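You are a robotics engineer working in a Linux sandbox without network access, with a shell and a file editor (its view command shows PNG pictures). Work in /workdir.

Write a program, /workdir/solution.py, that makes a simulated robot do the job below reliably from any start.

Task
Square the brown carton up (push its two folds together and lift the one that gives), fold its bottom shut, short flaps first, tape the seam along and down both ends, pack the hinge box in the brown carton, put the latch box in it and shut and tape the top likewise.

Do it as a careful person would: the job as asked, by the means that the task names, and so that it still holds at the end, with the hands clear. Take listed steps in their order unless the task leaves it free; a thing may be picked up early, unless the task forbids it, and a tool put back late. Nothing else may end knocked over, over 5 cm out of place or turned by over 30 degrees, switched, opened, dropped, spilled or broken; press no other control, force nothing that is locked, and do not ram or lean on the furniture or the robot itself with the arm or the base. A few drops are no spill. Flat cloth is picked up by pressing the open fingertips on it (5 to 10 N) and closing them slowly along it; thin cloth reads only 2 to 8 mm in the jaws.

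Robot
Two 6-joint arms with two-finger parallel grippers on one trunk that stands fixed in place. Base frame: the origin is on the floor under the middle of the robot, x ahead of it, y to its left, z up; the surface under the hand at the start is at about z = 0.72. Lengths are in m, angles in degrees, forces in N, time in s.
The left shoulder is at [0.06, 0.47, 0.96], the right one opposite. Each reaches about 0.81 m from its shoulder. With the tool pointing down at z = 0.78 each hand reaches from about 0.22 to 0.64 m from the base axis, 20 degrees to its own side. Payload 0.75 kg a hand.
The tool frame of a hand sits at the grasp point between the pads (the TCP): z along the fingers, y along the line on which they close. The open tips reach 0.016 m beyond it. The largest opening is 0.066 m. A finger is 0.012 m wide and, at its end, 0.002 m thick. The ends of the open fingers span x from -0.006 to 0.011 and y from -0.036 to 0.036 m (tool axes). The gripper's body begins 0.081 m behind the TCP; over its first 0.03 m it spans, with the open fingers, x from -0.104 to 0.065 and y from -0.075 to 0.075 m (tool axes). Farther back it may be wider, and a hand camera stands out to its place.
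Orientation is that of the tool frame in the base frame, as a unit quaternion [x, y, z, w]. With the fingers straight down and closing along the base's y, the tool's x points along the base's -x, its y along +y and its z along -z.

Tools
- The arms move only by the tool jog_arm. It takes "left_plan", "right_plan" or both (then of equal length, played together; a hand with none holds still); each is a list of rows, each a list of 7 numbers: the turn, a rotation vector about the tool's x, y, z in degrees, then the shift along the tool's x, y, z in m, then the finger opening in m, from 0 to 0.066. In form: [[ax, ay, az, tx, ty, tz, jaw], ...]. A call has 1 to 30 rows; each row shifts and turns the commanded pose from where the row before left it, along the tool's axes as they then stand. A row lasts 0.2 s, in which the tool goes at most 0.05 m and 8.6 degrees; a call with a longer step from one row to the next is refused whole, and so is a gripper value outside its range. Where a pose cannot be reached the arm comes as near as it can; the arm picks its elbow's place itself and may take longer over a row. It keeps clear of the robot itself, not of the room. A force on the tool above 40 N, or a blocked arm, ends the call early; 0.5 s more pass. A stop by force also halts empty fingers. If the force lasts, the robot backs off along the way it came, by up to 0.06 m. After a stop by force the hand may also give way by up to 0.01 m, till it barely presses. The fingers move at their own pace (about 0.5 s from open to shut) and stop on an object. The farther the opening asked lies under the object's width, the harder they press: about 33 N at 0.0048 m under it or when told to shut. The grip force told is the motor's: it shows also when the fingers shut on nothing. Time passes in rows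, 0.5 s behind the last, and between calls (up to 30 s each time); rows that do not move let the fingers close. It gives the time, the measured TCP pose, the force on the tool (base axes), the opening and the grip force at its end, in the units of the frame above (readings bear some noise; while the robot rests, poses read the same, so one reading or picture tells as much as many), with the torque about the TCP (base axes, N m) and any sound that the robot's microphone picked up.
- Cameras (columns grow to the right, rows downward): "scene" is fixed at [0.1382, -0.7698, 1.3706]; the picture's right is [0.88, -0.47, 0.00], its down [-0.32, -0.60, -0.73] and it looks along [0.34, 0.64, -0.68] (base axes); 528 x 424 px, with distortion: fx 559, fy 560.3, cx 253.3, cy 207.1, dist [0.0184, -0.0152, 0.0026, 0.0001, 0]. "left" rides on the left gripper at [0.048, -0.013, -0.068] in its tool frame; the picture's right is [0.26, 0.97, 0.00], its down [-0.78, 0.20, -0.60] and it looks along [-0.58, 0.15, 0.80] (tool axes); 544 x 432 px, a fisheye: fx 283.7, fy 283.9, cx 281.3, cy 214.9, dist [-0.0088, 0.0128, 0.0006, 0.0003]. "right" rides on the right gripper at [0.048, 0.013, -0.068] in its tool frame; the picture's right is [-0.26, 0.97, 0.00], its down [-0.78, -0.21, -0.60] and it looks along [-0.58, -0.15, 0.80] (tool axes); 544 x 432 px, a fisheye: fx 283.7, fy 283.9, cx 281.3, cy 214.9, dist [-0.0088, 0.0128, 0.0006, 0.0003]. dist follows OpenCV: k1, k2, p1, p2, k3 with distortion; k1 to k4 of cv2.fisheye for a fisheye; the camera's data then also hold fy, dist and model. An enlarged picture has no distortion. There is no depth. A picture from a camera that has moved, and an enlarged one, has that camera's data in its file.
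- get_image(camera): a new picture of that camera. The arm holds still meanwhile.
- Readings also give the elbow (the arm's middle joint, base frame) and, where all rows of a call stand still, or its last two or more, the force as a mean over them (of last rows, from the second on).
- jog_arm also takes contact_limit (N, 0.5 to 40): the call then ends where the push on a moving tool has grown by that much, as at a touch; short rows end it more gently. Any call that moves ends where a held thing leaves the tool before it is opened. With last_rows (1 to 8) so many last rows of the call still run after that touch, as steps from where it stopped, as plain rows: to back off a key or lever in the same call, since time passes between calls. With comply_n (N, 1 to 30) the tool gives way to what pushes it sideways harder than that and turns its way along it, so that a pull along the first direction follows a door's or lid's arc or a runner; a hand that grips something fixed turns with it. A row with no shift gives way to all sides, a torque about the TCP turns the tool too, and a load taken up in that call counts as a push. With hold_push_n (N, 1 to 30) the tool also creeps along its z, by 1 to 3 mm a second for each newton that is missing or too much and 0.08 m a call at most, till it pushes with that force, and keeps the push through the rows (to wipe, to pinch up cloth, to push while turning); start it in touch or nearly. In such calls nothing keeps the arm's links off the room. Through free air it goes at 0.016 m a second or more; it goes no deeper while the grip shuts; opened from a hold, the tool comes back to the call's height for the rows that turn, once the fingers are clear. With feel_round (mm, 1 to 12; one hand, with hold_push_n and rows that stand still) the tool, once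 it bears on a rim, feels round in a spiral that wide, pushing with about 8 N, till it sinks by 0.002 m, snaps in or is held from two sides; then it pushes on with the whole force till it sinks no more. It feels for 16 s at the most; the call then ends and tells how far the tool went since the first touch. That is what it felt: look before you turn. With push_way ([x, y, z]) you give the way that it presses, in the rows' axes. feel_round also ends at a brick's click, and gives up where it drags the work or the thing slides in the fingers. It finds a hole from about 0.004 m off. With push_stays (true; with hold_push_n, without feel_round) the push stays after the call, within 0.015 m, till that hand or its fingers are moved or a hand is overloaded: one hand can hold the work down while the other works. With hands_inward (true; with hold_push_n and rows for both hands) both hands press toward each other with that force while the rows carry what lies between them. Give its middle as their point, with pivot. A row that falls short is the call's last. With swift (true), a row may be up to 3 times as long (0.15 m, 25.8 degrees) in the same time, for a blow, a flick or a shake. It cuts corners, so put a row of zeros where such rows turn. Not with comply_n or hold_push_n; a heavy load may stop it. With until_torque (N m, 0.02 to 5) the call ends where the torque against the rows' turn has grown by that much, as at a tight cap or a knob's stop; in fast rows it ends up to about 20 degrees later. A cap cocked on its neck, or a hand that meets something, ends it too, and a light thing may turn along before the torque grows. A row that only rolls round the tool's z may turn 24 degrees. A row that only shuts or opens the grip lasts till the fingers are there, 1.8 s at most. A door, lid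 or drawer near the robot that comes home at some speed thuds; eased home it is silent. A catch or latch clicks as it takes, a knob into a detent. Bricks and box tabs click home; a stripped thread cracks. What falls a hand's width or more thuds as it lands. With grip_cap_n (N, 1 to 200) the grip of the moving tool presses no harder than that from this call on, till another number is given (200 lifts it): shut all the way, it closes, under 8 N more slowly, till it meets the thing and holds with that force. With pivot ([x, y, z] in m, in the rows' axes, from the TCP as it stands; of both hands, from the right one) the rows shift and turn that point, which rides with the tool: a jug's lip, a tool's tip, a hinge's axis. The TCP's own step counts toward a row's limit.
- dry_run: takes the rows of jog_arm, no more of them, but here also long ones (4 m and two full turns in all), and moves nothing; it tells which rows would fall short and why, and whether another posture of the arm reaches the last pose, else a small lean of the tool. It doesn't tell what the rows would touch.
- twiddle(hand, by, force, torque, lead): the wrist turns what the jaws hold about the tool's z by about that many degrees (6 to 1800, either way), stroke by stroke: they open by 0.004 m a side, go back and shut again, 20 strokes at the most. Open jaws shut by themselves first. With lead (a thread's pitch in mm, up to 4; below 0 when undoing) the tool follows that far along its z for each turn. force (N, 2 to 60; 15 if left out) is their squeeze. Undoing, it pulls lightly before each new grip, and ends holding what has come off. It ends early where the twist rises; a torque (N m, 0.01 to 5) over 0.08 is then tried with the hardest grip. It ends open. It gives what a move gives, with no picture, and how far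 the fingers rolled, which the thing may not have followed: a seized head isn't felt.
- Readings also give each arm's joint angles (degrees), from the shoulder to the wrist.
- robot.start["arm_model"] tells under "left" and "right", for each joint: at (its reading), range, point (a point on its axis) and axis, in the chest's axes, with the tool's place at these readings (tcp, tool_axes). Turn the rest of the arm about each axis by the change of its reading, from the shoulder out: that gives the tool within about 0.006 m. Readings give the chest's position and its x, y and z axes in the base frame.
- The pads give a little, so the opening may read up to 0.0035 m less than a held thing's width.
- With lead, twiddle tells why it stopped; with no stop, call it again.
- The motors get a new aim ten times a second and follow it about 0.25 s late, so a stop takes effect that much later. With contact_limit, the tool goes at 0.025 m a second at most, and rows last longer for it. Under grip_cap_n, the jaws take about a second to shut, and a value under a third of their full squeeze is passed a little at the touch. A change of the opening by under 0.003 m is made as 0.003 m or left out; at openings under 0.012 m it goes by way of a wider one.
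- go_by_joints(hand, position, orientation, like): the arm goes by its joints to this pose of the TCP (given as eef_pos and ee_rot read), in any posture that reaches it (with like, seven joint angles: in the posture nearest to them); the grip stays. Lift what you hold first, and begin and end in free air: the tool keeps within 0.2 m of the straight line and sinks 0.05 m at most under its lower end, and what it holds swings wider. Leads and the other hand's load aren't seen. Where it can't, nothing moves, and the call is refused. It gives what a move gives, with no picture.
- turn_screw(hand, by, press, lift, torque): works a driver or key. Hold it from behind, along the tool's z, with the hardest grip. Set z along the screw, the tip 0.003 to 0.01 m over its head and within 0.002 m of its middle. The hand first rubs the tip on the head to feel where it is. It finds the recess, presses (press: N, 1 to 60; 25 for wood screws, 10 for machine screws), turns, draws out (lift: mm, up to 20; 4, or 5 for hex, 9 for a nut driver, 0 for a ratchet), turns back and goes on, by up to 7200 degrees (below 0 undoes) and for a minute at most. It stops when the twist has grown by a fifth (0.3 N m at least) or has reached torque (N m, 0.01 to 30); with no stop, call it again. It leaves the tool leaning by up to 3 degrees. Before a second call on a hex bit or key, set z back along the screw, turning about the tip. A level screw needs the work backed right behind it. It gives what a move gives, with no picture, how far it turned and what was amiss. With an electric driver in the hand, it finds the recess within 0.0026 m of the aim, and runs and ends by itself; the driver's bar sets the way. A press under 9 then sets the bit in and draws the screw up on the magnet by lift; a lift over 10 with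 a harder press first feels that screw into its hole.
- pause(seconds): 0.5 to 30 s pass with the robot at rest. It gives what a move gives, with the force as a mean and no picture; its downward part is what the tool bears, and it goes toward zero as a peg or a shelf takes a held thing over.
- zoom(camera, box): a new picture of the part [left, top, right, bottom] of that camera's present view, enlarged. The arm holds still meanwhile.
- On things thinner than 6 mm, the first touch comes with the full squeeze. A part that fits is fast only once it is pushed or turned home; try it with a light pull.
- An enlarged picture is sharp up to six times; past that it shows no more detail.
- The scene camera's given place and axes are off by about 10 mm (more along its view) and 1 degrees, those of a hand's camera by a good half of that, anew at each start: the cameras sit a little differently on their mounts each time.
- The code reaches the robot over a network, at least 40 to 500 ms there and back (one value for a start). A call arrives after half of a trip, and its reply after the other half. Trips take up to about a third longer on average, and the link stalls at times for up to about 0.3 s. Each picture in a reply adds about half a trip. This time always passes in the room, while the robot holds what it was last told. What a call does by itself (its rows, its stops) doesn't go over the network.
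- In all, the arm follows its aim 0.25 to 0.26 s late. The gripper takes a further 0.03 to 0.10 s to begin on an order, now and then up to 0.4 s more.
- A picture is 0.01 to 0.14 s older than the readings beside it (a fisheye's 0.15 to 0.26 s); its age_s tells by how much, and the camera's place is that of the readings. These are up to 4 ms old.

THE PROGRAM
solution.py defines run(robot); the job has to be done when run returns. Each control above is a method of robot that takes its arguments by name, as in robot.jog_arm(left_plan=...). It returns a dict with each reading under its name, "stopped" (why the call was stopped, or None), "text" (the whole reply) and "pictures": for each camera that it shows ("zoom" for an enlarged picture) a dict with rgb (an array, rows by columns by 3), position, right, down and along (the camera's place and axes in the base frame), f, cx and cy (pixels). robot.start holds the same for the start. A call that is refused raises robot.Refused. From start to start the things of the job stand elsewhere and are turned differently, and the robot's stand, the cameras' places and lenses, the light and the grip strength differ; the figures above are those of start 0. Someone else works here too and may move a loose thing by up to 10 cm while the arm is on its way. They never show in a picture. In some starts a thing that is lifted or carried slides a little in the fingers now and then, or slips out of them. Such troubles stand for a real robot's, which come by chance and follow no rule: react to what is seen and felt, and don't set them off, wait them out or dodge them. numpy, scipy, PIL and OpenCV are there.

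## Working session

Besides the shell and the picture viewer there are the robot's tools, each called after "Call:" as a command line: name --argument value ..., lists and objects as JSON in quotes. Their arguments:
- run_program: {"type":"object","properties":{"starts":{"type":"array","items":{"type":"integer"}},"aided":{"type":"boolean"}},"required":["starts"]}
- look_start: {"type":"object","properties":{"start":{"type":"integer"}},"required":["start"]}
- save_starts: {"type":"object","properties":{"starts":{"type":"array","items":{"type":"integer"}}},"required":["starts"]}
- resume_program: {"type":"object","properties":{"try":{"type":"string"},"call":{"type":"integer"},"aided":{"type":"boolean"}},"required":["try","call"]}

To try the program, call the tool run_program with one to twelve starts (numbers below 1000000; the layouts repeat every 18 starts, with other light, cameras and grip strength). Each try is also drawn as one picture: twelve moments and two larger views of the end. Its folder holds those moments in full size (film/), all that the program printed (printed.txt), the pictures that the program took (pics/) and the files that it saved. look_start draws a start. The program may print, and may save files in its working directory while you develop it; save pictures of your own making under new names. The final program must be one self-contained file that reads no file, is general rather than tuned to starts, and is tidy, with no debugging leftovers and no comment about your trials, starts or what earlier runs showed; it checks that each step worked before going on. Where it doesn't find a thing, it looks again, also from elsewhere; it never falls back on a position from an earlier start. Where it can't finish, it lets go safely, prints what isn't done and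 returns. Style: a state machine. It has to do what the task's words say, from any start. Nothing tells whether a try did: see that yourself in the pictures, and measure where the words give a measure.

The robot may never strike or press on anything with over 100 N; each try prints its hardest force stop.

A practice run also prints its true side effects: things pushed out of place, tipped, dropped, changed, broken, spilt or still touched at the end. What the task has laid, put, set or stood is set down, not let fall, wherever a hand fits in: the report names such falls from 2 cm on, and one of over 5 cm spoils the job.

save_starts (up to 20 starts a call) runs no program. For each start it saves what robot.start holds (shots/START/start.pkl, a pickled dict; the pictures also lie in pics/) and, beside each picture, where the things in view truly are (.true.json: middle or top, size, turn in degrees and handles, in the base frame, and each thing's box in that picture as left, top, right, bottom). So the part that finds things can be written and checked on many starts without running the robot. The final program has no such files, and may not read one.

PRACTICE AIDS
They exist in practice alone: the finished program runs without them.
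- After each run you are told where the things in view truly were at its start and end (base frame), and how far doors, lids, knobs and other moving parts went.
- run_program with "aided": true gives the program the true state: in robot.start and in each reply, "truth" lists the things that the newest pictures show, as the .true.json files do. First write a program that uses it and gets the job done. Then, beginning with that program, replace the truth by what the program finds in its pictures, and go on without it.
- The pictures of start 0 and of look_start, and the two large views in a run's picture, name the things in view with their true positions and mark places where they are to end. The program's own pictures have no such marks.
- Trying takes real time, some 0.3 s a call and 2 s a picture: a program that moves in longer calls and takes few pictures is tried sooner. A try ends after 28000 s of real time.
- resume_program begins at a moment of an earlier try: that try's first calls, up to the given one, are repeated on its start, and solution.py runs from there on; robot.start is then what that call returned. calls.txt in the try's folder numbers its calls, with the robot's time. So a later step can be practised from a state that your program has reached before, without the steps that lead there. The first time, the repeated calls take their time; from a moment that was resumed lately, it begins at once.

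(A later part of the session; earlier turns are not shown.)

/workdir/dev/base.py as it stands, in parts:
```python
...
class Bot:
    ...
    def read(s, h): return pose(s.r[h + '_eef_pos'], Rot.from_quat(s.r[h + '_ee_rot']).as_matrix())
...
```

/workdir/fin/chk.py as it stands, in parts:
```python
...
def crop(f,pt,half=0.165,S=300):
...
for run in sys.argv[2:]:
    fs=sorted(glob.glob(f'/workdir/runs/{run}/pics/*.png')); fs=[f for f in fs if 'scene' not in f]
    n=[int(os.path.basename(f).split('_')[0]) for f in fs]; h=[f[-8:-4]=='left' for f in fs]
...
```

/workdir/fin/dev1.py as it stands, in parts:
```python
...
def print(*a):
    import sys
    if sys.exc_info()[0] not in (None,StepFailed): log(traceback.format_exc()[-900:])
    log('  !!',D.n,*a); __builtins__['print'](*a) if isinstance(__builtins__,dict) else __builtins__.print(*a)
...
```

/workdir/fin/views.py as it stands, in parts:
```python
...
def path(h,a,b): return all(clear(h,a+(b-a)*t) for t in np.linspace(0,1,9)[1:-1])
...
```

View /tmp/c1.png

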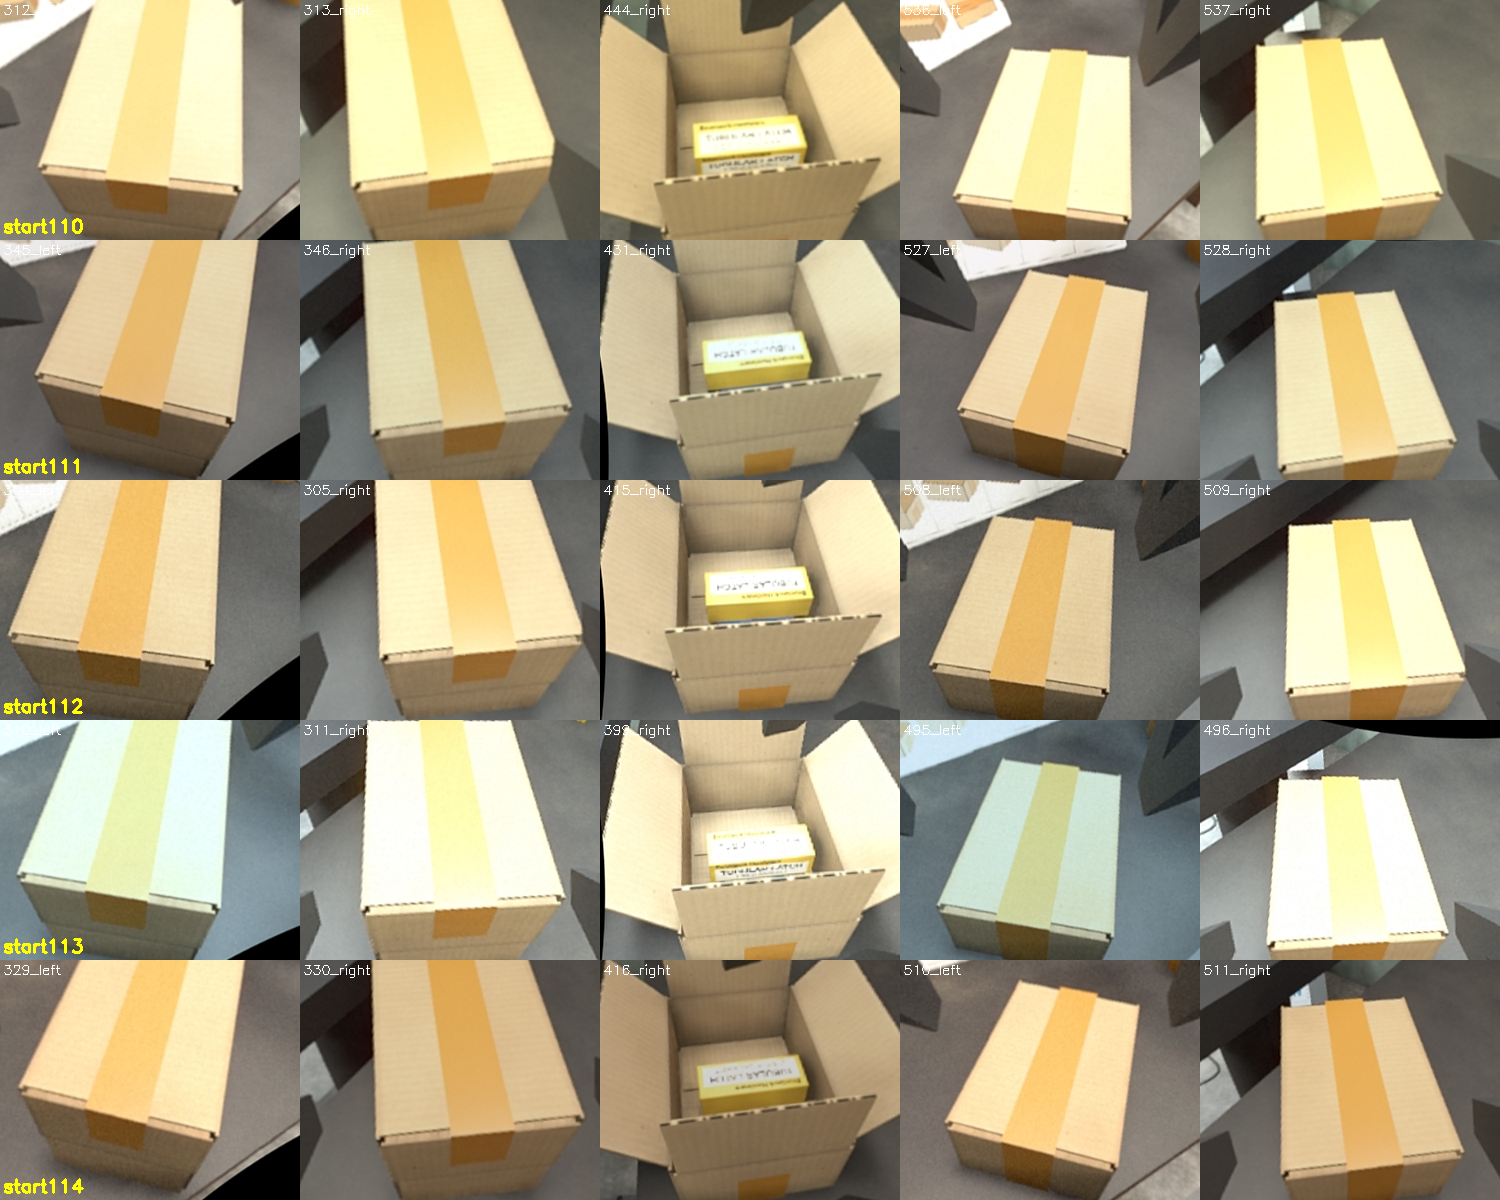

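View /tmp/c2.png

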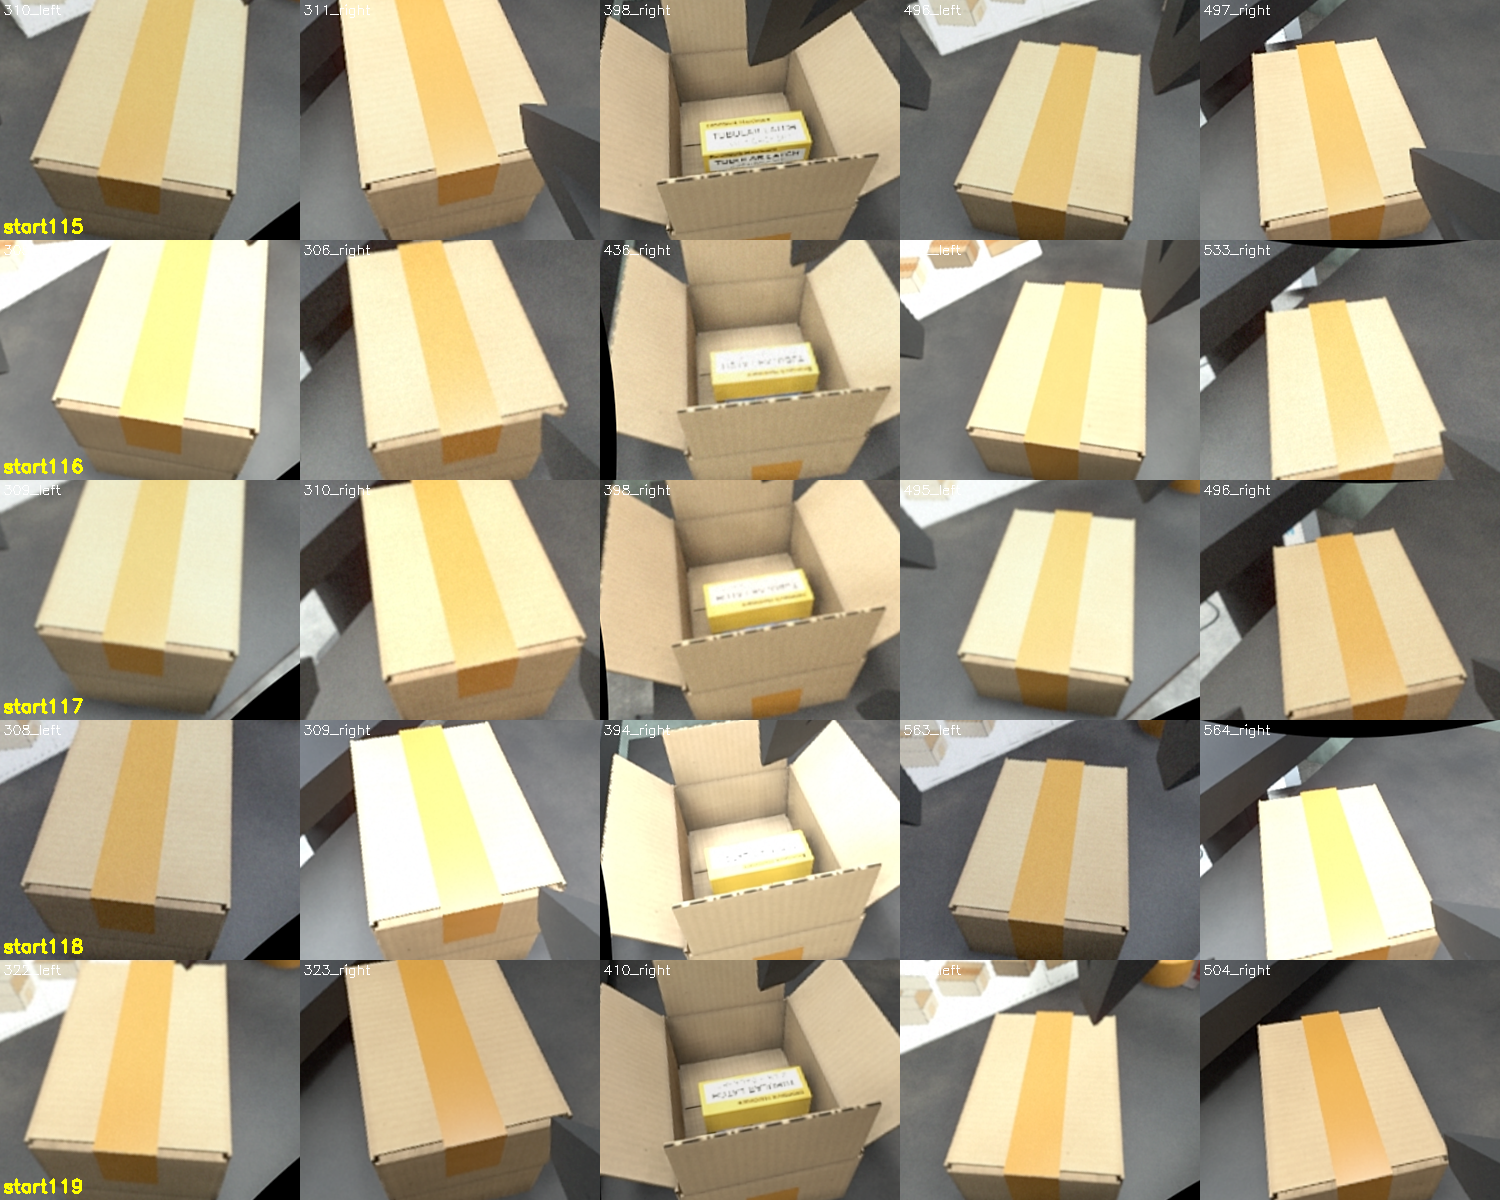

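```bash
cd /workdir/fin; export OMP_NUM_THREADS=1; cat > chk2.py <<'E'
import sys
src=open('/workdir/fin/chk.py').read().split('rows=[]')[0]; exec(src)
tiles=[]
for run in sys.argv[2:]:
    fs=sorted(glob.glob(f'/workdir/runs/{run}/pics/*.png')); fs=[f for f in fs if 'scene' not in f]
    n=[int(os.path.basename(f).split('_')[0]) for f in fs]; h=[f[-8:-4]=='left' for f in fs]
    pairs=[i for i in range(len(fs)-1) if h[i] and not h[i+1] and n[i+1]==n[i]+1 and n[i]>60]
    after=[i for i in pairs if not h[i-1] and not h[i-2] and n[i]-n[i-1]>35 and i-2 not in pairs]
    packed=[i for i in pairs if h[i-1] and h[i-2] and i>after[0]]
    t,p=after[-1],packed[-2]
    row=np.hstack([crop(fs[p+1],(0.345,0.03,0.78),0.165,250),crop(fs[t],(0.285,-0.052,0.775),0.1,250),crop(fs[t+1],(0.432,-0.214,0.775),0.1,250)])
    cv2.putText(row,run[4:],(3,192),0,0.6,(0,255,255),2); tiles.append(row)
cv2.imwrite(sys.argv[1],np.vstack([np.hstack(tiles[i:i+2]) for i in range(0,len(tiles),2)]))
E
python3 chk2.py /tmp/c3.png 097_start11{0,1,2,3,4,5,6,7,8,9}
python3 - <<'E'
exec(open('/workdir/fin/chk.py').read().split('rows=[]')[0])
d='/workdir/runs/097_start118/pics/'
cv2.imwrite('/tmp/c4.png',np.vstack([np.hstack([crop(d+f'{a}_left.png',(0.355,-0.13,0.77),0.2,600),crop(d+f'{a+1}_right.png',(0.355,-0.13,0.77),0.2,600)]) for a in (489,563)]))
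E
```

```text
(no output)
```

View /tmp/c3.png

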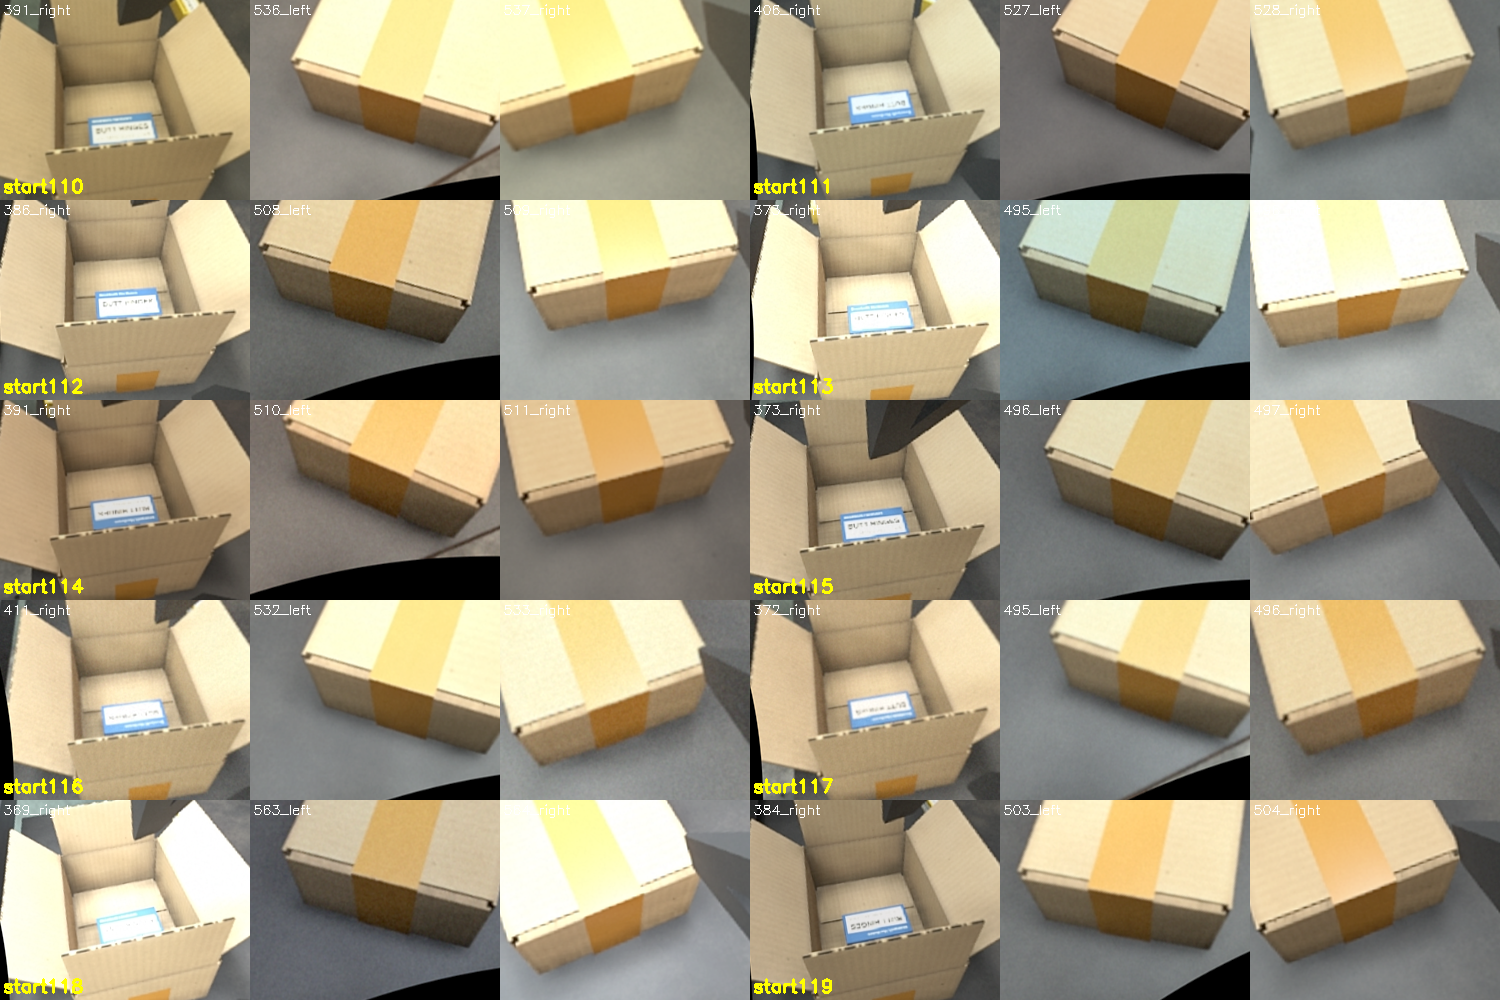

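View /tmp/c4.png

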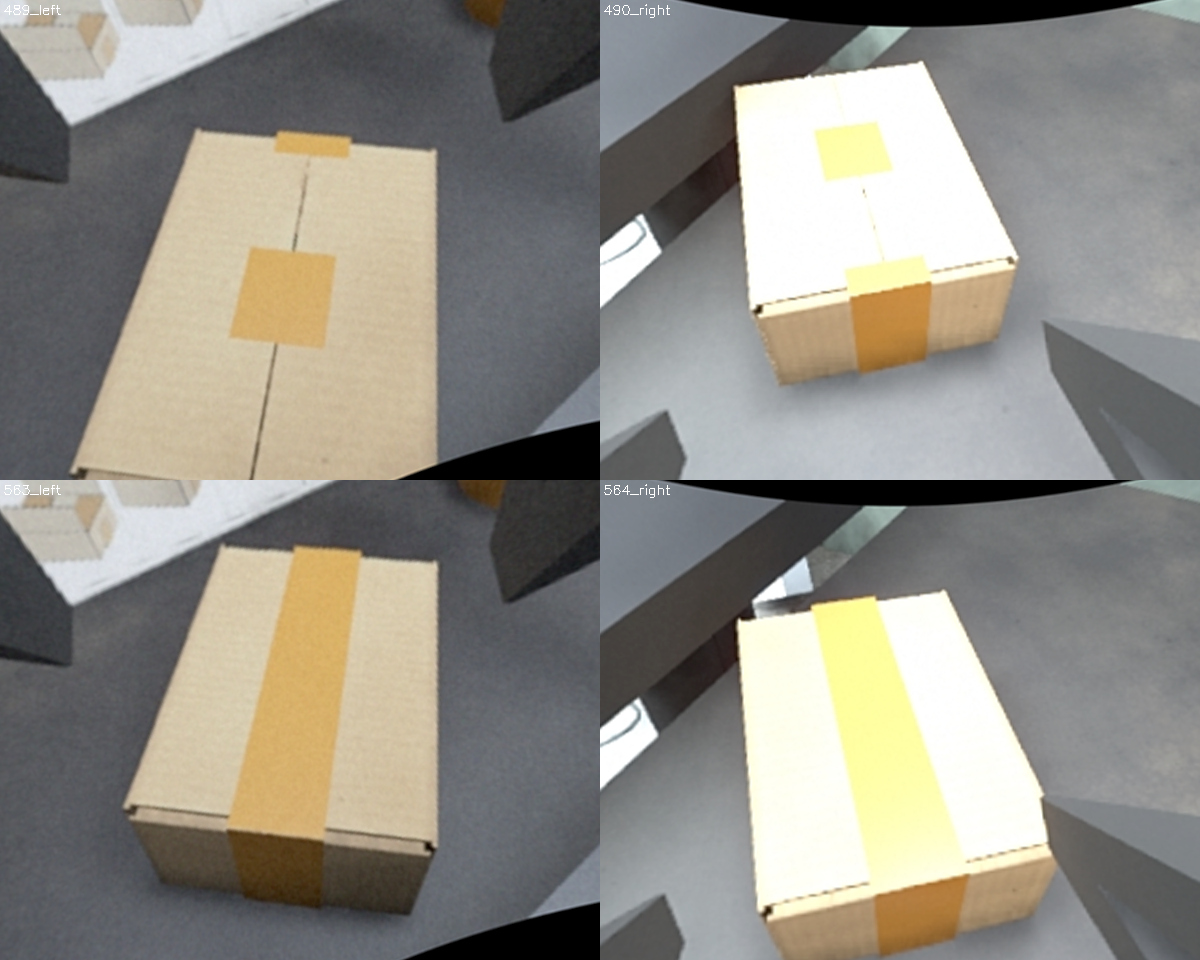

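```bash
cd /workdir/runs/097_start118; export OMP_NUM_THREADS=1; ls pics | grep png | tail -22 | tr '\n' ' '; ls film; python3 - <<'E'
import cv2,glob,os,numpy as np
fs=sorted(glob.glob('pics/*_right.png'))
fs=[f for f in fs if 425<int(os.path.basename(f)[:3])<540]
print([os.path.basename(f)[:3] for f in fs])
t=[]
for f in fs:
    im=cv2.resize(cv2.imread(f),(380,302)); cv2.putText(im,os.path.basename(f)[:3],(5,20),0,0.7,(0,255,255),2); t.append(im)
while len(t)%4: t.append(0*t[0])
cv2.imwrite('/tmp/c5.png',np.vstack([np.hstack(t[i:i+4]) for i in range(0,len(t),4)]))
E
```

```text
432_right.png 434_right.png 438_right.png 441_right.png 445_right.png 489_left.png 490_right.png 492_left.png 493_right.png 504_left.png 505_right.png 509_right.png 511_right.png 514_right.png 517_right.png 521_right.png 563_left.png 564_right.png 567_right.png 569_right.png 572_right.png 580_right.png 00_0s.png
01_47s.png
02_89s.png
03_127s.png
04_184s.png
05_265s.png
06_332s.png
07_461s.png
08_639s.png
09_788s.png
10_928s.png
11_1080s.png
['429', '432', '434', '438', '441', '445', '490', '493', '505', '509', '511', '514', '517', '521']
```

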